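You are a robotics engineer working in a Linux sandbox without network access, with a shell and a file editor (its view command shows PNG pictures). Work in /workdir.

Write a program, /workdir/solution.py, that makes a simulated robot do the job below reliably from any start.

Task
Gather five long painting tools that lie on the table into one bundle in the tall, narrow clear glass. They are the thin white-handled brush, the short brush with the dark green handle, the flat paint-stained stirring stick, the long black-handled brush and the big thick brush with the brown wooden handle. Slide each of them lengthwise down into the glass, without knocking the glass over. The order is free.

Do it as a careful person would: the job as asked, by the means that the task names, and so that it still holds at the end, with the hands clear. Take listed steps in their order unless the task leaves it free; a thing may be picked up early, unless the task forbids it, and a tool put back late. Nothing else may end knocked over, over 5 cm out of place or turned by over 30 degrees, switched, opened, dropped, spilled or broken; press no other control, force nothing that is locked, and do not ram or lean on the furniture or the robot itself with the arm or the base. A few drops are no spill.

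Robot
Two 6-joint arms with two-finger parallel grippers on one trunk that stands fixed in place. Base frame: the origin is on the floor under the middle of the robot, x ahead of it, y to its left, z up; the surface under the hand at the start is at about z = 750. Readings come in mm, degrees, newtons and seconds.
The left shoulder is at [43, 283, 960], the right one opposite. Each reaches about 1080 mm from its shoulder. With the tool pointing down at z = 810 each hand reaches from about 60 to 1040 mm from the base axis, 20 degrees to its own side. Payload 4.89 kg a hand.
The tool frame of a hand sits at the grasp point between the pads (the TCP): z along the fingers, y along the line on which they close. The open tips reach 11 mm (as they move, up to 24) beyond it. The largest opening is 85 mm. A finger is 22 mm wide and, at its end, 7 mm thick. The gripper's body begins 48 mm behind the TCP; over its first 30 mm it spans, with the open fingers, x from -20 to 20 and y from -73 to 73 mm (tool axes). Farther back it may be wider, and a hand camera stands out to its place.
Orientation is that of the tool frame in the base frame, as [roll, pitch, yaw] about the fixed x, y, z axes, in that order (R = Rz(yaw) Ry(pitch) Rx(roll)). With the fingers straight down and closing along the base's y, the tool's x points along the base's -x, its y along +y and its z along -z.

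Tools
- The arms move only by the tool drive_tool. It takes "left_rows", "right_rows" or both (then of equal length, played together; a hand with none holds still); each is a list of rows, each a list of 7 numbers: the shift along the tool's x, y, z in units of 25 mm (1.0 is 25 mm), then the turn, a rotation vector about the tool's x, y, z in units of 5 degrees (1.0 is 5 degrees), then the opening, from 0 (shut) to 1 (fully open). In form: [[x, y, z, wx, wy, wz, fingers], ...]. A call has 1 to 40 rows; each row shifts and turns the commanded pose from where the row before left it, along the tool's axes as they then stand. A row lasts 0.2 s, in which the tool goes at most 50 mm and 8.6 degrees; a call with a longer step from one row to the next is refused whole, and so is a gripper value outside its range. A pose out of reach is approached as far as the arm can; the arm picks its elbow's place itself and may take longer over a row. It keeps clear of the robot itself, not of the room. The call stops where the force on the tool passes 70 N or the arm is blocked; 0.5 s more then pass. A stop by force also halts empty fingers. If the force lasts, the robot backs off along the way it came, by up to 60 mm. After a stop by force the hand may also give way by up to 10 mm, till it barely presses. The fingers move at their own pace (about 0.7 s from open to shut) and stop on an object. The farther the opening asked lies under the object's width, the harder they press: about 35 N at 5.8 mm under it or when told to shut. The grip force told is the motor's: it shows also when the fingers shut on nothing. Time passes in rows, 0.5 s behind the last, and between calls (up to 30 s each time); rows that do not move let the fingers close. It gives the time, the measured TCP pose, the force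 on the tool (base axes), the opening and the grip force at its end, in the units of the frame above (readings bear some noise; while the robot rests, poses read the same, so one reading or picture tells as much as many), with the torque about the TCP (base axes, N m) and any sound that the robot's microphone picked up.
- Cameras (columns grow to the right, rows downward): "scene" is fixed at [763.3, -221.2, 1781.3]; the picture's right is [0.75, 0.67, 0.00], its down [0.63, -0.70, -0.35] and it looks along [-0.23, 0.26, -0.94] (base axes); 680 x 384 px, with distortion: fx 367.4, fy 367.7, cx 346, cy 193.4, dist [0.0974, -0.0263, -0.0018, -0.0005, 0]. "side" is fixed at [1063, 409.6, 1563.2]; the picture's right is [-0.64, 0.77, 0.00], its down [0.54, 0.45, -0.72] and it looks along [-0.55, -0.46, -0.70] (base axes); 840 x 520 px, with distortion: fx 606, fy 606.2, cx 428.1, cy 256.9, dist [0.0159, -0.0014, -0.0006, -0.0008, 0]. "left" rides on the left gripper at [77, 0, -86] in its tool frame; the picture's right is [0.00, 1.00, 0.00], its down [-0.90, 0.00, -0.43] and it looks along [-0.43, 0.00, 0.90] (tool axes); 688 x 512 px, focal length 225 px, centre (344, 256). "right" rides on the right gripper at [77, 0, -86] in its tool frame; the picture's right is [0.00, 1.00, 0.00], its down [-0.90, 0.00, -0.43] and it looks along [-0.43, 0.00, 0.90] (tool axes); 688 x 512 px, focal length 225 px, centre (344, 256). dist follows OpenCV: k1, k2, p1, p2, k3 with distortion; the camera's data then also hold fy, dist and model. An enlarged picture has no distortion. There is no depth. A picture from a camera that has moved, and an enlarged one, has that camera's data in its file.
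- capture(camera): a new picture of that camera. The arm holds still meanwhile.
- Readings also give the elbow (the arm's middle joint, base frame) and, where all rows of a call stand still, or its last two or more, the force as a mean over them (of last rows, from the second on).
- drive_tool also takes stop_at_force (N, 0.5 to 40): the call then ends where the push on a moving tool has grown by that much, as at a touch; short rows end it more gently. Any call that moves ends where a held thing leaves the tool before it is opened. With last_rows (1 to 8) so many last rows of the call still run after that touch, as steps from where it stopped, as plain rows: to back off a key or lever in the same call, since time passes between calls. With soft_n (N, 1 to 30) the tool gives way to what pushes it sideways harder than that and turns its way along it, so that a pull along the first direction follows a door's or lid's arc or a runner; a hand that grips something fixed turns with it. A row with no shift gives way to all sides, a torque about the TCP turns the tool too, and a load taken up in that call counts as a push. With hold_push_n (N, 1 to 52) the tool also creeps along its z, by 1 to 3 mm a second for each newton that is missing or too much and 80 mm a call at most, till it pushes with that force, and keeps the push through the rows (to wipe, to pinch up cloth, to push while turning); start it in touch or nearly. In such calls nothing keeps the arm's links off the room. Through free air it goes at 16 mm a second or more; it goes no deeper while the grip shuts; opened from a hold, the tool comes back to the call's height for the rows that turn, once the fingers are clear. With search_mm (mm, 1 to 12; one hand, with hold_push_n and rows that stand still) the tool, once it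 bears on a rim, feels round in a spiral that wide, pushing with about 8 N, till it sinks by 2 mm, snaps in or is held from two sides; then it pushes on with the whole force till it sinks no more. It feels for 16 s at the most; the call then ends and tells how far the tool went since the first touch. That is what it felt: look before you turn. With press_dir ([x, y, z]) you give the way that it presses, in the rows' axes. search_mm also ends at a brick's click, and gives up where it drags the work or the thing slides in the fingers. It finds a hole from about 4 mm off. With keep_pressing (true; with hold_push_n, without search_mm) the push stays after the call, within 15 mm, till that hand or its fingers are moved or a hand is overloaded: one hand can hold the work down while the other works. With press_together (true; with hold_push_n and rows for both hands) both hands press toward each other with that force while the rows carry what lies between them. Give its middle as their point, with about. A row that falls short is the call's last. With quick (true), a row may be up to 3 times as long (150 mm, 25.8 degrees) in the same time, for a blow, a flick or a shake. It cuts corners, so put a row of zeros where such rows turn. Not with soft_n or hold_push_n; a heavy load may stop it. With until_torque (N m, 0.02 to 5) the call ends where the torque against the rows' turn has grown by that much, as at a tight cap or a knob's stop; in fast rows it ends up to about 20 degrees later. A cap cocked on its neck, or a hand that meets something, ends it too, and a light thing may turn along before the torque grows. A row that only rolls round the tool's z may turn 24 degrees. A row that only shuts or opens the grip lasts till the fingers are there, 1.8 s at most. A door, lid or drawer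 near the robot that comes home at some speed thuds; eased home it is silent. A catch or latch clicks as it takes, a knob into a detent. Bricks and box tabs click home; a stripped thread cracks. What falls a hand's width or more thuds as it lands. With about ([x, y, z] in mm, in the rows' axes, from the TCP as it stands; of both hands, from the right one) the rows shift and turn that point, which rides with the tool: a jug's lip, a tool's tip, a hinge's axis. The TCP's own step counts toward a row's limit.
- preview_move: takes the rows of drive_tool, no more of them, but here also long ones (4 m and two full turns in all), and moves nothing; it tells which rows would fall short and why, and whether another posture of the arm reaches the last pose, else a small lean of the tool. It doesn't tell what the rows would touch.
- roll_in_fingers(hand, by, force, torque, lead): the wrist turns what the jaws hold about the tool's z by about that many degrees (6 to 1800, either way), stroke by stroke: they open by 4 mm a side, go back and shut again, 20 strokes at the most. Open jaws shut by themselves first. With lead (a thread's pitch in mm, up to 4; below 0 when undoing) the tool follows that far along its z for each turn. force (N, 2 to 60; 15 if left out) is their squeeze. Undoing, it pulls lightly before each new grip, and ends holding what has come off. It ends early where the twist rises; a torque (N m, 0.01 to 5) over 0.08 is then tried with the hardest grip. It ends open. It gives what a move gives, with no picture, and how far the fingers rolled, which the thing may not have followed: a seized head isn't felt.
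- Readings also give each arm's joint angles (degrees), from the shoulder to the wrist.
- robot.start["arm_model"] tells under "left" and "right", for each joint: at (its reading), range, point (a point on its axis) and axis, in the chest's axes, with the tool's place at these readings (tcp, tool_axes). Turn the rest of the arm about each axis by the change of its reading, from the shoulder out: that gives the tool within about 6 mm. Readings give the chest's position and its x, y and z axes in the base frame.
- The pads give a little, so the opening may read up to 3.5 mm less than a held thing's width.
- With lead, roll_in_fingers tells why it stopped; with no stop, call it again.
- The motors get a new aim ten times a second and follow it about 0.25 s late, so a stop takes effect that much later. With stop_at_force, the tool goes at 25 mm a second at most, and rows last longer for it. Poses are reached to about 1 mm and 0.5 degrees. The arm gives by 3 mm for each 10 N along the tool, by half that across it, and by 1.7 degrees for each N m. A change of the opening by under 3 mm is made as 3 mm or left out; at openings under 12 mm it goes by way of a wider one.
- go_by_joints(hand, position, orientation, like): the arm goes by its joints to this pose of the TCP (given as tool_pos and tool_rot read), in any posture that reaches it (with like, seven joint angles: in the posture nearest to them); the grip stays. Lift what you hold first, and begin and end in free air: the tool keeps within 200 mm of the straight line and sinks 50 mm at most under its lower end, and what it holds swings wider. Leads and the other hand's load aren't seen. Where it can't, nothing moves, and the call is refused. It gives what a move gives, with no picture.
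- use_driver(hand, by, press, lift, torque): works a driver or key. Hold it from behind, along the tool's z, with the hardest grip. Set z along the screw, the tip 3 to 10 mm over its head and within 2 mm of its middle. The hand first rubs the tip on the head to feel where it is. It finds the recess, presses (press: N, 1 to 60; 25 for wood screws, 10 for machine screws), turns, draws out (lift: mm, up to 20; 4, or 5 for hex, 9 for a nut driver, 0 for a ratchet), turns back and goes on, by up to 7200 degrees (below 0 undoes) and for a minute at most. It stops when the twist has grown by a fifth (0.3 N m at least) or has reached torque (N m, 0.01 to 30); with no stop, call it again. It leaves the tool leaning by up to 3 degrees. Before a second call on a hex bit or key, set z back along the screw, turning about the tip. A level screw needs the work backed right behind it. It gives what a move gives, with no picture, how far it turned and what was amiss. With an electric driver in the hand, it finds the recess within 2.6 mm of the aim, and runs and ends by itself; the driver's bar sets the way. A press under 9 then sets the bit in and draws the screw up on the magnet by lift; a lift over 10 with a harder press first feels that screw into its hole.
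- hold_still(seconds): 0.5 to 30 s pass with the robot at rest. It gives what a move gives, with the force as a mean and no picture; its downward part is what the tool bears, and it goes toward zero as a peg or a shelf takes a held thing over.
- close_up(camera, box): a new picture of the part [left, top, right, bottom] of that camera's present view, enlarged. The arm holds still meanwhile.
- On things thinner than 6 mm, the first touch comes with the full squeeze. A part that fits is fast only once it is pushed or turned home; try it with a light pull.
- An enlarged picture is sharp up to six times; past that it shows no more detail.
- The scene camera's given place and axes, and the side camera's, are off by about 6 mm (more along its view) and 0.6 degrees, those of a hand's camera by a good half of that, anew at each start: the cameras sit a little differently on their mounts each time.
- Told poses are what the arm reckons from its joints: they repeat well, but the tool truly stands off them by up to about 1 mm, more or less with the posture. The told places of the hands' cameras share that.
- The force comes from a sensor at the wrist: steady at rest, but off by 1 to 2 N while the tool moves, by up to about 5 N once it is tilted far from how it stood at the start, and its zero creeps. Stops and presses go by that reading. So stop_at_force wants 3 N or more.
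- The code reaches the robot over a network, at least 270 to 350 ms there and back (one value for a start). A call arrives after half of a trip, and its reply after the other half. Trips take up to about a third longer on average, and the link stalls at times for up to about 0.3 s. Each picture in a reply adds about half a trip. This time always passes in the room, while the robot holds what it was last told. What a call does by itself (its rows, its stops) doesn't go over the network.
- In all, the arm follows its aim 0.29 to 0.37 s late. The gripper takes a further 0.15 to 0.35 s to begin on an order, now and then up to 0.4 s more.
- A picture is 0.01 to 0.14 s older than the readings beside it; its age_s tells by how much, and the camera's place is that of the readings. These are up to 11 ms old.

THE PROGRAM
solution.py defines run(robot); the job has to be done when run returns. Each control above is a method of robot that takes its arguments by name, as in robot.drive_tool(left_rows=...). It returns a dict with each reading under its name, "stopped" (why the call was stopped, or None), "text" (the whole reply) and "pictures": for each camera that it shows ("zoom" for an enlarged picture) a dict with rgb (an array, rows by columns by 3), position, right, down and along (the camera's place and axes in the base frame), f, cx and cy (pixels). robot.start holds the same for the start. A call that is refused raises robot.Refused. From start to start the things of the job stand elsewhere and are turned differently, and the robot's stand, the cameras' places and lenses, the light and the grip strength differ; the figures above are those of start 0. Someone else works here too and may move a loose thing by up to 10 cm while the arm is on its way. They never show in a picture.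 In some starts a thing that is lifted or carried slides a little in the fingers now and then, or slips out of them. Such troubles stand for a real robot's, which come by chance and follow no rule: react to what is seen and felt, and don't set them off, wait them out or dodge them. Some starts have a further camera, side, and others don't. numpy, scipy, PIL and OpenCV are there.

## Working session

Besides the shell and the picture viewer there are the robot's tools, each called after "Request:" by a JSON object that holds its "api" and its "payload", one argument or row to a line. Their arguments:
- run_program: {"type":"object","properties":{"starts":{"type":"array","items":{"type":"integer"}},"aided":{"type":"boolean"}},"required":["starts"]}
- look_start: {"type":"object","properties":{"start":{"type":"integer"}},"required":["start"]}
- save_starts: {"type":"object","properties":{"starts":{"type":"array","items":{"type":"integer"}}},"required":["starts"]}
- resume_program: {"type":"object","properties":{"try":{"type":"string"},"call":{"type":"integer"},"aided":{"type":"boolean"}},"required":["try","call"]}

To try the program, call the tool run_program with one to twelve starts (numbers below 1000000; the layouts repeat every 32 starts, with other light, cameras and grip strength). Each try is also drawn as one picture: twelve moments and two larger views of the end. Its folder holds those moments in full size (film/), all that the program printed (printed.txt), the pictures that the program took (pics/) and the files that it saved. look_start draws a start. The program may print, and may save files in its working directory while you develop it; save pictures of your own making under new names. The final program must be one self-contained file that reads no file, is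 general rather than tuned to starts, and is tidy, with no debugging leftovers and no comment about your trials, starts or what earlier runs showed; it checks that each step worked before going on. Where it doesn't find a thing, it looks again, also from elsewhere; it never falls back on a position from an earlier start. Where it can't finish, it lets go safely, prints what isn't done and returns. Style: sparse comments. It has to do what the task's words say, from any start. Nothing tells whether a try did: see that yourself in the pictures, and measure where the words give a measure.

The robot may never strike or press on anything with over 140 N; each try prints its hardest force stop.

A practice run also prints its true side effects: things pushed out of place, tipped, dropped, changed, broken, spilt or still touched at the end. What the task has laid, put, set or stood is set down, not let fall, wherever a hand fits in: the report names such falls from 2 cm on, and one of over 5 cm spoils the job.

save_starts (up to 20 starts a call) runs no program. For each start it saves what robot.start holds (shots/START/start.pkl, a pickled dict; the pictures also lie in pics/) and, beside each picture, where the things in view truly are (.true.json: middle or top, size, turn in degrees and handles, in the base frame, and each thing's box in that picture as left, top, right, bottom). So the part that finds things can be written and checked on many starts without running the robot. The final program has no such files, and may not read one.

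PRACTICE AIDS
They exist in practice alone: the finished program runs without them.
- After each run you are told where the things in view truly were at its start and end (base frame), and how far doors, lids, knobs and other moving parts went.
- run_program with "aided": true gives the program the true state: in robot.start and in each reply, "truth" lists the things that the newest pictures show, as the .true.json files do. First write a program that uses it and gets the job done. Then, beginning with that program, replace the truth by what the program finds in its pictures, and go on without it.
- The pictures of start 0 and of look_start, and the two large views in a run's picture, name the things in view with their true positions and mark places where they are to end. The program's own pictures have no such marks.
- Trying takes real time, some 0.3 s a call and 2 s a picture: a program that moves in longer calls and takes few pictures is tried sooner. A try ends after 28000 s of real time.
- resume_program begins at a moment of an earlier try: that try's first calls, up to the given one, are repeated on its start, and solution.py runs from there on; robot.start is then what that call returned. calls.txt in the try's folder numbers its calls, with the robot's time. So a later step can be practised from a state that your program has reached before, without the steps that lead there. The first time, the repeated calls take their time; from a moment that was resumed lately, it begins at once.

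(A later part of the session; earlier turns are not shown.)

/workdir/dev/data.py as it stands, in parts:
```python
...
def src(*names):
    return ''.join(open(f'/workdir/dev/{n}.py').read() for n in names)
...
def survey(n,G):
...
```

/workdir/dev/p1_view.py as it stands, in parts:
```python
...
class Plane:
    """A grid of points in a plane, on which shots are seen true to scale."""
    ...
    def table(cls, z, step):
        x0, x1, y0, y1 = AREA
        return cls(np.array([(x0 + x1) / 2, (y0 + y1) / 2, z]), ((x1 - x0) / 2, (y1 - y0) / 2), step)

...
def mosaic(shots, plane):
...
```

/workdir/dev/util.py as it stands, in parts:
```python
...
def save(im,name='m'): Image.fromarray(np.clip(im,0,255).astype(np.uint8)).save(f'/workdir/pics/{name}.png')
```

```bash
cd /workdir; ls; ls dev runs; cat dev/p0_head.py dev/p1_view.py
```

```text
dev
lst.py
mont.py
pics
runs
shots
solution.py
start0
dev:
cal.pkl
data.py
ex1.py
ex2.py
kin.py
p0_head.py
p1_view.py
t.py
t_cal.py
t_cal2.py
t_col.py
util.py

runs:
003_start0
004_start0
005_start0
006_start0
007_start0
007_start11
007_start13
007_start15
007_start18
007_start2
007_start20
007_start22
007_start23
007_start27
007_start3
007_start6
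"""Stands five painting tools, handle first, in a tall glass.

One hand picks a tool up near its head and slides it into the glass. The other hand's camera
watches from the side and measures the rim and the way the tool sits in the fingers.
Lengths are in mm, angles in degrees, poses are (position, rotation matrix) in the base frame.
"""
from collections import namedtuple
from itertools import combinations, product

import cv2
import numpy as np
from scipy.optimize import least_squares
from scipy.spatial.distance import cdist
from scipy.spatial.transform import Rotation

X, Y, UP = np.eye(3)
TABLE = 750.0
AREA = (130, 1090, -440, 620)

RIM, GLASS_FLOOR = TABLE + 150, TABLE + 14
GLASS_OUTER, GLASS_INNER = 32.0, 28.0
BOTTLE_TOP = TABLE + 270

CAMERA_AT = np.array([77.0, 0.0, -86.0])
CAMERA_AXES = np.array([[0, -0.9026, -0.4305], [1, 0, 0], [0, -0.4305, 0.9026]])
FOCAL, WIDTH, HEIGHT, CLEAR_ROWS = 225.3, 688, 512, 282
FINGER_TIP, FINGER_HALF, MAX_OPENING = 24.5, 11.0, 85.0


def unit(v):
    return v / np.linalg.norm(v)


def turn(axis, degrees):
    return Rotation.from_rotvec(np.radians(degrees) * np.asarray(axis, float)).as_matrix()


def heading(degrees):
    return np.array([np.cos(np.radians(degrees)), np.sin(np.radians(degrees)), 0.0])


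def bearing(v):
    return np.degrees(np.arctan2(v[1], v[0]))


def wrap(degrees):
    return (degrees + 180) % 360 - 180


def at_height(p, z):
    return np.array([p[0], p[1], z])


def frame(z, x_hint):
    x = unit(x_hint - z * (x_hint @ z))
    return np.column_stack([x, np.cross(z, x), z])


# ---------------------------------------------------------------- pictures

class Camera:
    """A hand camera's colour balance and its true seat on the mount."""

    def __init__(self):
        self.seat = np.zeros(6)
        self.gain = np.ones(3)


class Shot:
    """Pictures that one camera took from one pose."""

    def __init__(self, camera, pictures):
        self.camera, self.pictures = camera, pictures
        first = pictures[0]
        self.told = (np.array(first["position"], float),
                     np.column_stack([first["right"], first["down"], first["along"]]))

    def pose(self, seat=None):
        seat = self.camera.seat if seat is None else seat
        p, R = self.told
        return p + R @ seat[:3], R @ turn(seat[3:], 1)

    def rays(self, points):
        p, R = self.pose()
        return (points - p) @ R

    def sample(self, points):
        """Colours at a grid of points, with the tablecloth's grey as 1, and where they are seen."""
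        ray = self.rays(points).astype(np.float32)
        depth = np.maximum(ray[..., 2], 1)
        u, v = ray[..., 0] / depth, ray[..., 1] / depth
        clear = (depth > 1) & (v < (CLEAR_ROWS - HEIGHT / 2) / FOCAL)
        total = np.full(u.shape, 1e-6, np.float32)
        image = np.dstack([total] * 3)
        for picture in self.pictures:
            rgb = np.float32(picture["rgb"] * self.camera.gain)
            rgb /= np.clip(np.median(greys(rgb[::4, ::4])), 0.75, 1.3)
            col = np.float32(picture["f"] * u + picture["cx"] - 0.5)
            row = np.float32(picture["f"] * v + picture["cy"] - 0.5)
            border = np.minimum(np.minimum(col, rgb.shape[1] - 1 - col), np.minimum(row, rgb.shape[0] - 1 - row))
            weight = clear * np.maximum(border - 1, 0)
            image += weight[..., None] * cv2.remap(rgb, col, row, cv2.INTER_LINEAR)
            total += weight
        return image / total[..., None], total > 0.5


class Plane:
    """A grid of points in a plane, on which shots are seen true to scale."""

    def __init__(self, centre, half_size, step, across=X, down=Y):
        self.step, self.across, self.down = step, across, down
        counts = [int(half / step) for half in half_size]
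        self.origin = centre - step * (counts[0] * across + counts[1] * down)
        self.shape = (2 * counts[1] + 1, 2 * counts[0] + 1)

    @classmethod
    def table(cls, z, step):
        x0, x1, y0, y1 = AREA
        return cls(np.array([(x0 + x1) / 2, (y0 + y1) / 2, z]), ((x1 - x0) / 2, (y1 - y0) / 2), step)

    def point(self, col, row):
        return self.origin + self.step * (np.multiply.outer(col, self.across)
                                          + np.multiply.outer(row, self.down))

    def points(self):
        return self.point(*np.meshgrid(np.arange(self.shape[1]), np.arange(self.shape[0])))


def mosaic(shots, plane):
    points = plane.points()
    image, seen = shots[0].sample(points)
    for shot in shots[1:]:
        more, also = shot.sample(points)
        image[~seen] = more[~seen]
        seen |= also
    return image, seen


def shrink(mask, pixels):
    return cv2.erode(np.uint8(mask), np.ones((2 * pixels + 1,) * 2, np.uint8), borderValue=0) > 0


def blur(image, sigma):
    return cv2.GaussianBlur(image, (0, 0), sigma)


def peak(score):
    """Column and row of a score map's highest point, finer than its grid."""
    row, col = np.unravel_index(np.argmax(score), score.shape)

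    def vertex(line, i):
        if not 0 < i < len(line) - 1:
            return float(i)
        a, b, c = line[i - 1:i + 2]
        return i + (a - c) / (2 * min(a - 2 * b + c, -1e-9))

    return vertex(score[row], col), vertex(score[:, col], row)


def greys(image):
    """The pixels that are neither coloured nor dark."""
    colours = image.reshape(-1, 3).astype(float)
    level = colours.mean(axis=1)
    plain = (np.ptp(colours, axis=1) < 0.2 * level) & (level > 0.6 * np.percentile(level, 80))
    return colours[plain] if plain.mean() > 0.02 else colours


def balance(camera, shot):
    camera.gain = 1 / np.median(np.vstack([greys(p["rgb"][::4, ::4]) for p in shot.pictures]), axis=0)


def tones(image):
    """Lightness, redness and yellowness on a log scale."""
    mix = np.float32([[1 / 3, 1 / 3, 1 / 3], [1, -1, 0], [0.5, 0.5, -1]])
    return cv2.transform(np.log(np.float32(image) + 0.1) - np.float32(np.log(1.1)), mix)


def table_matches(a, b, plane, half=14, reach=13):
    """Spots of the table's pattern, as the rays on which two shots see them."""
    views = []
    for shot in (a, b):
        image, seen = shot.sample(plane.points())
        grey = tones(image)[..., 0]
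        views.append((blur(grey, 1.2) - blur(grey, 8), seen))
    (first, seen_a), (second, seen_b) = views
    usable = shrink(seen_a, half + 4) & shrink(seen_b, half + reach)
    corners = cv2.goodFeaturesToTrack(first, 150, 0.01, 12, mask=np.uint8(usable), blockSize=11)
    pairs = []
    for col, row in [] if corners is None else corners[:, 0].astype(int):
        window = lambda im, r: im[row - r:row + r + 1, col - r:col + r + 1]
        score = cv2.matchTemplate(window(second, half + reach), window(first, half), cv2.TM_CCOEFF_NORMED)
        if score.max() > 0.85:
            dx, dy = peak(score)
            pairs.append((plane.point(col, row), plane.point(col + dx - reach, row + dy - reach)))
    pairs = np.reshape(pairs, (-1, 2, 3))
    return a.rays(pairs[:, 0]), b.rays(pairs[:, 1])


def calibrate(cameras, shots):
    """Finds the seats at which all shots agree on where the table's pattern lies."""
    plane = Plane.table(TABLE, 1.5)
    matches = [(a, b, *table_matches(a, b, plane)) for a, b in combinations(shots, 2)]
    spread = np.tile([3, 3, 3, 0.35, 0.35, 0.35], len(cameras))

    def on_table(shot, rays, seats):
        p, R = shot.pose(seats.reshape(-1, 6)[cameras.index(shot.camera)])
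        d = rays @ R.T
        return p[:2] + d[:, :2] * (TABLE - p[2]) / d[:, 2:]

    def misfit(seats):
        gaps = [on_table(a, ra, seats) - on_table(b, rb, seats) for a, b, ra, rb in matches]
        return np.concatenate([np.vstack(gaps).ravel(), 0.5 * seats / spread])

    seats = np.zeros(len(spread))
    for scale in (3.0, 1.0, 0.5):
        seats = least_squares(misfit, seats, loss="cauchy", f_scale=scale, x_scale=spread).x
    for camera, seat in zip(cameras, seats.reshape(-1, 6)):
        camera.seat = seat
```

```bash
cd /workdir; cat dev/kin.py dev/ex1.py dev/ex2.py dev/util.py dev/data.py; cat solution.py
```

```text
import numpy as np
from scipy.spatial.transform import Rotation

UP = np.array([0.0, 0.0, 1.0])


def unit(v):
    return v / np.linalg.norm(v)


def turn(axis, degrees):
    return Rotation.from_rotvec(np.radians(degrees) * np.asarray(axis, float)).as_matrix()


class Arm:
    def __init__(self, name, start):
        model = start["arm_model"][name]
        pts = np.array(model["point"]) + np.array(start["chest position"])
        axes = np.array(model["axis"])
        self.name = name
        self.side = -axes[0][2]
        self.base = pts[0]
        n = axes[1]
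        flat = lambda v: np.linalg.norm(v - n * (v @ n))
        self.upper, self.fore = flat(pts[3] - pts[1]), flat(pts[4] - pts[3])
        self.offset = (pts[5] - pts[0]) @ n
        self.neck = (pts[6] - pts[5]) @ axes[5] * self.side
        tcp = np.array(model["tcp"]) + np.array(start["chest position"])
        self.hand = (pts[5] - tcp) @ axes[6] * self.side
        self.limits = np.array(model["range"])[[0, 1, 3, 4, 5, 6]]

    def frames(self, q):
        a = np.radians(q)
        out = np.array([np.cos(a[0]), -self.side * np.sin(a[0]), 0.0])
        n = np.cross(UP, out)
        along = lambda t: np.sin(t) * out + np.cos(t) * UP
        elbow = self.base + self.upper * along(a[1])
        w1 = elbow + self.fore * along(a[1] + a[2])
        w2 = w1 + self.offset * n
        neck = along(a[1] + a[2] - a[3] + np.pi / 2)
        w3 = w2 + self.neck * neck
        R = turn(n, q[1] + q[2] - q[3]) @ np.column_stack([-out, n, -UP])
        R = turn(self.side * neck, q[4] - 90) @ R
        R = R @ turn(UP, -self.side * q[5])
        return elbow, w1, w2, w3, w3 + self.hand * R[:, 2], R

    def joints(self, p, R):
        z = R[:, 2]
        w3 = p - self.hand * z - self.base
        reach = np.hypot(w3[0], w3[1])
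        if reach < abs(self.offset) + 20:
            return None
        heading = np.arctan2(w3[1], w3[0]) - np.arcsin(self.offset / reach)
        out = np.array([np.cos(heading), np.sin(heading), 0.0])
        n = np.array([-out[1], out[0], 0.0])
        lean = np.arcsin(np.clip(z @ n, -1, 1))
        pitch = np.arctan2(-(z @ out), -z[2])
        neck = np.cos(pitch) * out - np.sin(pitch) * UP
        w1 = w3 - self.neck * neck
        r, h = w1 @ out, w1[2]
        c = (r * r + h * h - self.upper**2 - self.fore**2) / (2 * self.upper * self.fore)
        if abs(c) > 1:
            return None
        bend = np.arccos(c)
        lift = np.arctan2(r, h) - np.arctan2(self.fore * np.sin(bend), self.upper + self.fore * c)
        roll = np.arctan2(neck @ R[:, 1], -(neck @ R[:, 0]))
        return np.degrees([-self.side * heading, lift, bend, lift + bend - pitch,
                           np.pi / 2 + self.side * lean, -self.side * roll])
def pose(r,h):
    return np.array(r[h+'_tool_pos'],float), Rotation.from_euler('xyz',r[h+'_tool_rot'],degrees=True).as_matrix()

def rows_to(p0,R0,p1,R1,g,step=40,ang=7):
    rv=Rotation.from_matrix(R0.T@R1).as_rotvec()
    n=int(max(1,np.ceil(np.linalg.norm(p1-p0)/step),np.ceil(np.degrees(np.linalg.norm(rv))/ang)))
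    rows=[];R=R0
    for i in range(n):
        d=R.T@(p1-p0)/n
        rows.append([*(d/25),*(np.degrees(rv)/n/5),g])
        R=R@Rotation.from_rotvec(rv/n).as_matrix()
    return [[float(x) for x in r] for r in rows]
D=np.diag([-1.,1,-1])
class B:
    def __init__(s,robot):
        s.robot=robot; s.r=robot.start; s.cmd={h:pose(s.r,h) for h in('left','right')}; s.g={'left':1,'right':1}
    def go(s,h,p=None,R=None,g=None,step=40,ang=7,tail=0,**k):
        p0,R0=s.cmd[h]
        p=p0 if p is None else np.array(p,float); R=R0 if R is None else R
        if g is not None: s.g[h]=g
        r=s.r=s.robot.drive_tool(**{h+'_rows':rows_to(p0,R0,p,R,s.g[h],step,ang)+[[0,0,0,0,0,0,s.g[h]]]*tail},**k)
        s.cmd[h]=(p,R) if not r['stopped'] else pose(r,h)
        pm,Rm=pose(r,h)
        print(r['time_s'],h,'pos',pm,'err',np.round(pm-p,1),np.round(np.degrees(Rotation.from_matrix(Rm@R.T).as_rotvec()),1),'F',r[h+'_ft_force'],'w',r[h+'_gripper_width'],r[h+'_finger_force'],r['stopped'],[l for l in r['text'].split('\n') if not l.startswith(('left','right','chest','time'))])
        return r
    def truth(s,cam='side',names=('brush','stick','glass')):
        c=s.robot.capture(camera=cam)
        for t in c['truth']:
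            if any(n in t['name'] for n in names): print('   ',{k:v for k,v in t.items() if k!='box'})
LEN={'white brush':179,'green brush':122,'stirring stick':150,'art brush':225,'big wooden brush':247}
def jmove(b,arm,p,R,g=None):
    h=arm.name
    p0,R0=b.cmd[h]
    q0,q1=arm.joints(p0,R0),arm.joints(p,R)
    print('q',np.round(q0),np.round(q1))
    if g is not None: b.g[h]=g
    for n in range(2,80):
        ps=[arm.frames(q0+(q1-q0)*t)[4:] for t in np.linspace(0,1,n+1)]
        ps[0]=(p0,R0);ps[-1]=(p,R)
        rows=[[*(Ra.T@(pb-pa)/25),*(np.degrees(Rotation.from_matrix(Ra.T@Rb).as_rotvec())/5),b.g[h]] for (pa,Ra),(pb,Rb) in zip(ps,ps[1:])]
        A=np.array(rows)
        if np.linalg.norm(A[:,:3],axis=1).max()<1.7 and np.linalg.norm(A[:,3:6],axis=1).max()<1.6: break
    for i in range(0,len(rows),40):
        r=b.robot.drive_tool(**{h+'_rows':A[i:i+40].tolist()})
    b.cmd[h]=(p,R); b.r=r
    print(r['time_s'],h,'jmove',n,np.round(pose(r,h)[0]-p,1),r['stopped'],r[h+'_joint angles'],r[h+'_gripper_width'])

def pick(b,arm,t,s,th,w):
    h=arm.name
    yaw=np.radians(t['yaw']); bb=np.array([np.cos(yaw),np.sin(yaw),0])
    foot=np.array(t['centre'])-bb*LEN[t['name']]/2
    c,sn=np.cos(np.radians(th)),np.sin(np.radians(th))
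    z=-c*UP-sn*bb; x=-c*bb+sn*UP; R=np.column_stack([x,np.cross(z,x),z])
    g=foot+s*bb; g[2]=750
    p=g-24.5*z+(11*x if th>0 else 0)
    jmove(b,arm,p+UP*280,R,w/85)
    b.go(h,p+UP*60,tail=1)
    b.robot.capture(camera=h)
    b.go(h,p+UP*6,tail=1)
    r=b.go(h,p-UP*4,step=1.5,stop_at_force=3)
    r=b.robot.hold_still(seconds=.5); print(pose(r,h)[0]-p,r[h+'_ft_force'])
    b.go(h,b.cmd[h][0]+UP*.5,tail=3)
    b.go(h,g=0,tail=2)
    p=b.cmd[h][0]
    b.robot.capture(camera=h)
    b.go(h,p+UP*30,step=10)
    b.go(h,p+UP*300)
    b.robot.capture(camera=h)
    b.truth('side',(t['name'],))
    return R.T@(foot-p),R.T@bb

def put_pose(ft,bt,foot,psi,phi):
    u=np.array([np.cos(np.radians(psi)),np.sin(np.radians(psi)),0])
    bb=np.cos(np.radians(phi))*UP+np.sin(np.radians(phi))*u
    y=np.cross(UP,u)*-1
    A=np.column_stack([bt,[0,1,0],np.cross(bt,[0,1,0])]); Bm=np.column_stack([bb,y,np.cross(bb,y)])
    R=Bm@A.T
    if R[:,2]@u<0:
        y=-y;Bm=np.column_stack([bb,y,np.cross(bb,y)]);R=Bm@A.T
    return foot-R@ft,R,u

import json,numpy as np,cv2
from PIL import Image
def load(path):
    path=path[:-4] if path.endswith('.png') else path
    d=json.load(open(path+'.json'))
    d={k:(np.array(v) if isinstance(v,list) else v) for k,v in d.items()}
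    d['rgb']=np.array(Image.open(path+'.png').convert('RGB'))
    return d
def proj(p,P):
    d=np.asarray(P,float)-p['position']
    z=d@p['along']
    return np.stack([p['cx']+p['f']*(d@p['right'])/z,p['cy']+p.get('fy',p['f'])*(d@p['down'])/z],-1)
def save(im,name='m'): Image.fromarray(np.clip(im,0,255).astype(np.uint8)).save(f'/workdir/pics/{name}.png')
import glob,json,os,time,sys
import numpy as np,cv2
from util import load,save
np.set_printoptions(precision=2,suppress=True,linewidth=160)
def truth(n):
    th={}
    for f in glob.glob(f'/workdir/shots/{n%32}/pics/*.true.json'):
        for t in json.load(open(f))['things']: th[t['name']]=t
    return th
def src(*names):
    return ''.join(open(f'/workdir/dev/{n}.py').read() for n in names)
SURV=[0,2,3,6,11,13,15,18,20,22,23,27]
NAMES={'white':'white brush','green':'green brush','stick':'stirring stick','black':'art brush','wood':'big wooden brush'}
def survey(n,G):
    import pickle
    res=pickle.load(open('/workdir/dev/cal.pkl','rb'))
    d=f'/workdir/runs/007_start{n}/pics/'
    z=[load(f) for f in sorted(glob.glob(d+'*zoom.png'))]
    L,R=G['Camera'](),G['Camera'](); L.seat,_,R.seat,_=res[n]; Shot=G['Shot']
    shots=[Shot(L,[load(d+'000_left')]),Shot(L,z[:1]),Shot(L,z[1:5]),Shot(R,[load(d+'000_right')]),Shot(R,z[5:6]),Shot(R,z[6:10])]
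    G['balance'](L,shots[2]);G['balance'](R,shots[5])
    return shots
import numpy as np
from scipy.spatial.transform import Rotation

UP = np.array([0.0, 0.0, 1.0])


def unit(v):
    return v / np.linalg.norm(v)


def turn(axis, degrees):
    return Rotation.from_rotvec(np.radians(degrees) * np.asarray(axis, float)).as_matrix()


class Arm:
    def __init__(self, name, start):
        model = start["arm_model"][name]
        pts = np.array(model["point"]) + np.array(start["chest position"])
        axes = np.array(model["axis"])
        self.name = name
        self.side = -axes[0][2]
        self.base = pts[0]
        n = axes[1]
        flat = lambda v: np.linalg.norm(v - n * (v @ n))
        self.upper, self.fore = flat(pts[3] - pts[1]), flat(pts[4] - pts[3])
        self.offset = (pts[5] - pts[0]) @ n
        self.neck = (pts[6] - pts[5]) @ axes[5] * self.side
        tcp = np.array(model["tcp"]) + np.array(start["chest position"])
        self.hand = (pts[5] - tcp) @ axes[6] * self.side
        self.limits = np.array(model["range"])[[0, 1, 3, 4, 5, 6]]

    def frames(self, q):
        a = np.radians(q)
        out = np.array([np.cos(a[0]), -self.side * np.sin(a[0]), 0.0])
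        n = np.cross(UP, out)
        along = lambda t: np.sin(t) * out + np.cos(t) * UP
        elbow = self.base + self.upper * along(a[1])
        w1 = elbow + self.fore * along(a[1] + a[2])
        w2 = w1 + self.offset * n
        neck = along(a[1] + a[2] - a[3] + np.pi / 2)
        w3 = w2 + self.neck * neck
        R = turn(n, q[1] + q[2] - q[3]) @ np.column_stack([-out, n, -UP])
        R = turn(self.side * neck, q[4] - 90) @ R
        R = R @ turn(UP, -self.side * q[5])
        return elbow, w1, w2, w3, w3 + self.hand * R[:, 2], R

    def joints(self, p, R):
        z = R[:, 2]
        w3 = p - self.hand * z - self.base
        reach = np.hypot(w3[0], w3[1])
        if reach < abs(self.offset) + 20:
            return None
        heading = np.arctan2(w3[1], w3[0]) - np.arcsin(self.offset / reach)
        out = np.array([np.cos(heading), np.sin(heading), 0.0])
        n = np.array([-out[1], out[0], 0.0])
        lean = np.arcsin(np.clip(z @ n, -1, 1))
        pitch = np.arctan2(-(z @ out), -z[2])
        neck = np.cos(pitch) * out - np.sin(pitch) * UP
        w1 = w3 - self.neck * neck
        r, h = w1 @ out, w1[2]
        c = (r * r + h * h - self.upper**2 - self.fore**2) / (2 * self.upper * self.fore)
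        if abs(c) > 1:
            return None
        bend = np.arccos(c)
        lift = np.arctan2(r, h) - np.arctan2(self.fore * np.sin(bend), self.upper + self.fore * c)
        roll = np.arctan2(neck @ R[:, 1], -(neck @ R[:, 0]))
        return np.degrees([-self.side * heading, lift, bend, lift + bend - pitch,
                           np.pi / 2 + self.side * lean, -self.side * roll])
def pose(r,h):
    return np.array(r[h+'_tool_pos'],float), Rotation.from_euler('xyz',r[h+'_tool_rot'],degrees=True).as_matrix()

def rows_to(p0,R0,p1,R1,g,step=40,ang=7):
    rv=Rotation.from_matrix(R0.T@R1).as_rotvec()
    n=int(max(1,np.ceil(np.linalg.norm(p1-p0)/step),np.ceil(np.degrees(np.linalg.norm(rv))/ang)))
    rows=[];R=R0
    for i in range(n):
        d=R.T@(p1-p0)/n
        rows.append([*(d/25),*(np.degrees(rv)/n/5),g])
        R=R@Rotation.from_rotvec(rv/n).as_matrix()
    return [[float(x) for x in r] for r in rows]
D=np.diag([-1.,1,-1])
class B:
    def __init__(s,robot):
        s.robot=robot; s.r=robot.start; s.cmd={h:pose(s.r,h) for h in('left','right')}; s.g={'left':1,'right':1}
    def go(s,h,p=None,R=None,g=None,step=40,ang=7,tail=0,**k):
        p0,R0=s.cmd[h]
        p=p0 if p is None else np.array(p,float); R=R0 if R is None else R
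        if g is not None: s.g[h]=g
        r=s.r=s.robot.drive_tool(**{h+'_rows':rows_to(p0,R0,p,R,s.g[h],step,ang)+[[0,0,0,0,0,0,s.g[h]]]*tail},**k)
        s.cmd[h]=(p,R) if not r['stopped'] else pose(r,h)
        pm,Rm=pose(r,h)
        print(r['time_s'],h,'pos',pm,'err',np.round(pm-p,1),np.round(np.degrees(Rotation.from_matrix(Rm@R.T).as_rotvec()),1),'F',r[h+'_ft_force'],'w',r[h+'_gripper_width'],r[h+'_finger_force'],r['stopped'],[l for l in r['text'].split('\n') if not l.startswith(('left','right','chest','time'))])
        return r
    def truth(s,cam='side',names=('brush','stick','glass')):
        c=s.robot.capture(camera=cam)
        for t in c['truth']:
            if any(n in t['name'] for n in names): print('   ',{k:v for k,v in t.items() if k!='box'})
LEN={'white brush':179,'green brush':122,'stirring stick':150,'art brush':225,'big wooden brush':247}
def jmove(b,arm,p,R,g=None):
    h=arm.name
    p0,R0=b.cmd[h]
    q0,q1=arm.joints(p0,R0),arm.joints(p,R)
    print('q',np.round(q0),np.round(q1))
    if g is not None: b.g[h]=g
    for n in range(2,80):
        ps=[arm.frames(q0+(q1-q0)*t)[4:] for t in np.linspace(0,1,n+1)]
        ps[0]=(p0,R0);ps[-1]=(p,R)
        rows=[[*(Ra.T@(pb-pa)/25),*(np.degrees(Rotation.from_matrix(Ra.T@Rb).as_rotvec())/5),b.g[h]] for (pa,Ra),(pb,Rb) in zip(ps,ps[1:])]
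        A=np.array(rows)
        if np.linalg.norm(A[:,:3],axis=1).max()<1.7 and np.linalg.norm(A[:,3:6],axis=1).max()<1.6: break
    for i in range(0,len(rows),40):
        r=b.robot.drive_tool(**{h+'_rows':A[i:i+40].tolist()})
    b.cmd[h]=(p,R); b.r=r
    print(r['time_s'],h,'jmove',n,np.round(pose(r,h)[0]-p,1),r['stopped'],r[h+'_joint angles'],r[h+'_gripper_width'])

def pick(b,arm,t,s,th,w):
    h=arm.name
    yaw=np.radians(t['yaw']); bb=np.array([np.cos(yaw),np.sin(yaw),0])
    foot=np.array(t['centre'])-bb*LEN[t['name']]/2
    c,sn=np.cos(np.radians(th)),np.sin(np.radians(th))
    z=-c*UP-sn*bb; x=-c*bb+sn*UP; R=np.column_stack([x,np.cross(z,x),z])
    g=foot+s*bb; g[2]=750
    p=g-24.5*z+(11*x if th>0 else 0)
    jmove(b,arm,p+UP*280,R,w/85)
    b.go(h,p+UP*60,tail=1)
    b.robot.capture(camera=h)
    b.go(h,p+UP*6,tail=1)
    r=b.go(h,p-UP*4,step=1.5,stop_at_force=3)
    r=b.robot.hold_still(seconds=.5); print(pose(r,h)[0]-p,r[h+'_ft_force'])
    b.go(h,b.cmd[h][0]+UP*.5,tail=3)
    b.go(h,g=0,tail=2)
    p=b.cmd[h][0]
    b.robot.capture(camera=h)
    b.go(h,p+UP*30,step=10)
    b.go(h,p+UP*300)
    b.robot.capture(camera=h)
    b.truth('side',(t['name'],))
    return R.T@(foot-p),R.T@bb

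def put_pose(ft,bt,foot,psi,phi):
    u=np.array([np.cos(np.radians(psi)),np.sin(np.radians(psi)),0])
    bb=np.cos(np.radians(phi))*UP+np.sin(np.radians(phi))*u
    y=np.cross(UP,u)*-1
    A=np.column_stack([bt,[0,1,0],np.cross(bt,[0,1,0])]); Bm=np.column_stack([bb,y,np.cross(bb,y)])
    R=Bm@A.T
    if R[:,2]@u<0:
        y=-y;Bm=np.column_stack([bb,y,np.cross(bb,y)]);R=Bm@A.T
    return foot-R@ft,R,u

def run(robot):
    b=B(robot)
    for h,sg,y in(('left',1,200),('right',-1,-60)):
        a=Arm(h,robot.start)
        R=turn(UP,-60*sg)@D
        jmove(b,a,np.array([570,y+60*sg,1170.])-R@[77,0,-86],R); b.go(h,tail=1)
        robot.close_up(camera=h,box=[159,5,529,280])
        R=turn(UP,90*sg)@D
        jmove(b,a,np.array([590,y,1300.])-R@[77,0,-86],R); b.go(h,tail=1)
        for l in(117,342):
            for t in(0,110):
                robot.close_up(camera=h,box=[l,t,l+229,t+170])
```

```bash
cd /workdir; cat dev/t_cal.py dev/t_col.py; cat lst.py; python lst.py 0 22; cat mont.py
```

```text
from data import *
exec(src('p0_head','p1_view'))
import pickle
res={}
for n in SURV:
    d=f'/workdir/runs/007_start{n}/pics/'
    z=[load(f) for f in sorted(glob.glob(d+'*zoom.png'))]
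    L,R=Camera(),Camera()
    shots=[Shot(L,[load(d+'000_left')]),Shot(L,z[:1]),Shot(L,z[1:5]),Shot(R,[load(d+'000_right')]),Shot(R,z[5:6]),Shot(R,z[6:10])]
    balance(L,shots[2]);balance(R,shots[5])
    t=time.time()
    calibrate([L,R],shots)
    s1=np.r_[L.seat,R.seat]
    calibrate([L,R],shots)
    pl=Plane.table(TABLE,1.5); e=[];cnt=[]
    for a,b in combinations(shots,2):
        ra,rb=table_matches(a,b,pl); cnt.append(len(ra))
        pa=ra@a.pose()[1].T+a.pose()[0]; pb=rb@b.pose()[1].T+b.pose()[0]; e+=list(np.linalg.norm(pa-pb,axis=1))
    print(n,L.seat,R.seat,'d',np.abs(s1-np.r_[L.seat,R.seat]).max().round(2),np.percentile(e,[25,50,75]),sum(cnt),1/L.gain,1/R.gain,round(time.time()-t))
    res[n]=(L.seat,L.gain,R.seat,R.gain)
    if n==22:
        save(np.hstack([mosaic([shots[2],shots[5]],Plane.table(753,1))[0],mosaic([shots[5],shots[2]],Plane.table(900,1))[0]])*140)
pickle.dump(res,open('cal.pkl','wb'))
from data import *
exec(src('p0_head','p1_view'))
parts={'white':[(10,85),(90,110),(116,153),(158,172)],'green':[(5,30),(62,74),(79,103),(108,117)],'stick':[(4,146)],'black':[(20,70),(70,160),(168,193),(198,214)],'wood':[(5,85),(90,165),(172,216),(221,243)]}
acc={}
for n in SURV:
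    sh=survey(n,globals()); T=truth(n)
    for k,nm in NAMES.items():
        t=T[nm]; b=heading(t['yaw']); L=t['size'][0]
        pl=Plane(np.array(t['centre']),(L/2,6),1,b,np.cross(UP,b))
        for s in (sh[1],sh[2],sh[4],sh[5]):
            im,seen=s.sample(pl.points())
            tn=cv2.blur(blur(tones(im),.8),(9,1))
            for pr in parts[k]:
                for x in range(pr[0]+3,pr[1]-2,4):
                    if seen[:,max(0,x-6):x+6].all(): acc.setdefault((k,pr),[]).append(tn[6,x])
for k,v in sorted(acc.items()):
    v=np.array(v); print(k,len(v),np.median(v,0),np.percentile(v,5,axis=0),np.percentile(v,95,axis=0))
import json,pickle,glob,sys
for s in map(int,sys.argv[1:]):
    d=pickle.load(open(f'shots/{s}/start.pkl','rb'))
    th={}
    for f in glob.glob(f'shots/{s}/pics/*.true.json'):
        for t in json.load(open(f))['things']: th[t['name']]=t
    print(s,list(d['pictures']),d['left_tool_pos'],d['right_tool_pos'],d['chest position'], [round(p['f']) for p in d['pictures'].values()], d['pictures']['scene']['position'])
    for n in sorted(th):
        t=th[n]
        print('    ',n,t['centre'],t.get('size'),t.get('yaw'),t.get('tilt'),t.get('foot_top_z'))
0 ['scene', 'right', 'left', 'side'] [511.8, 228.7, 1156.8] [506.9, -239.5, 1158.7] [-0.1, -0.0, 960.0] [367, 225, 225, 606] [ 763.3 -221.2 1781.3]
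     art brush [465.0, 77.0, 755.0] [225.0, 9.0, 10.0] 147.0 0 [750.0, 760.0]
     big wooden brush [614.0, -45.0, 756.0] [247.0, 14.0, 12.0] -168.0 0 [750.0, 762.0]
     folded kitchen paper [437.0, -174.0, 761.0] None None None None
     green brush [720.0, -203.0, 753.0] [122.0, 6.0, 5.0] -13.0 0 [750.0, 755.0]
     stirring stick [605.0, 248.0, 752.0] [150.0, 12.0, 4.0] -168.0 0 [750.0, 754.0]
     tall glass [693.0, 91.0, 825.0] [64.0, 62.0, 150.0] 68.0 0 [750.0, 900.0]
     used kitchen paper [608.0, -277.0, 751.0] None None None None
     white brush [730.0, -176.0, 753.0] [179.0, 6.0, 6.0] -21.0 0 [750.0, 756.0]
22 ['scene', 'right', 'left', 'side'] [554.9, 277.5, 1172.7] [508.6, -235.6, 1120.7] [-0.2, -0.1, 959.9] [504, 225, 225, 651] [ 521.1   50.1 1859.2]
     art brush [495.0, 322.0, 755.0] [225.0, 9.0, 10.0] -9.0 0 [750.0, 760.0]
     big wooden brush [684.0, 25.0, 756.0] [247.0, 14.0, 12.0] 92.0 0 [750.0, 762.0]
     folded kitchen paper [438.0, -174.0, 762.0] None None None None
     green brush [720.0, -203.0, 753.0] [122.0, 6.0, 5.0] -13.0 0 [750.0, 755.0]
     orange paint pump [944.0, 275.0, 988.0] None None None None
     pleated white paper [317.0, -157.0, 756.0] None None None None
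     stirring stick [740.0, 94.0, 752.0] [150.0, 12.0, 4.0] 84.0 0 [750.0, 754.0]
     tall glass [622.0, 20.0, 825.0] [64.0, 62.0, 150.0] 5.0 0 [750.0, 900.0]
     used kitchen paper [608.0, -277.0, 751.0] None None None None
     white brush [730.0, -176.0, 753.0] [179.0, 6.0, 6.0] -21.0 0 [750.0, 756.0]
import sys
from PIL import Image, ImageDraw
def mont(files,cols=2,out='/workdir/pics/m.png',scale=1.0,label=True):
    ims=[Image.open(f).convert('RGB') for f in files]
    ims=[i.resize((int(i.width*scale),int(i.height*scale)),Image.LANCZOS) for i in ims]
    w=max(i.width for i in ims);h=max(i.height for i in ims)
    W=Image.new('RGB',(w*cols,h*((len(ims)+cols-1)//cols)))
    for k,i in enumerate(ims):
        if label: ImageDraw.Draw(i).text((3,3),files[k].split('/')[-1],fill=(255,255,0))
        W.paste(i,((k%cols)*w,(k//cols)*h))
    W.save(out)
if __name__=='__main__':
    mont(sys.argv[3:],int(sys.argv[1]),scale=float(sys.argv[2]))
```

View /workdir/start0/pics/000_side.png

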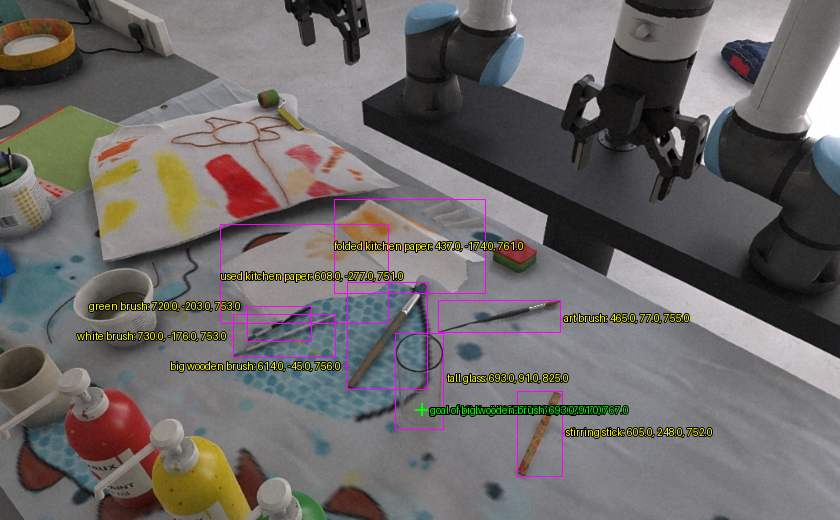

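```bash
cd /workdir/dev; cat > t_mos.py <<'E'
from data import *
exec(src('p0_head','p1_view'))
n=int(sys.argv[1])
sh=survey(n,globals())
a=mosaic([sh[2],sh[5]],Plane.table(753,1))[0]; b=mosaic([sh[5],sh[2]],Plane.table(753,1))[0]
save(np.hstack([a,b])*150)
E
python t_mos.py 22
```

```text
(no output)
```

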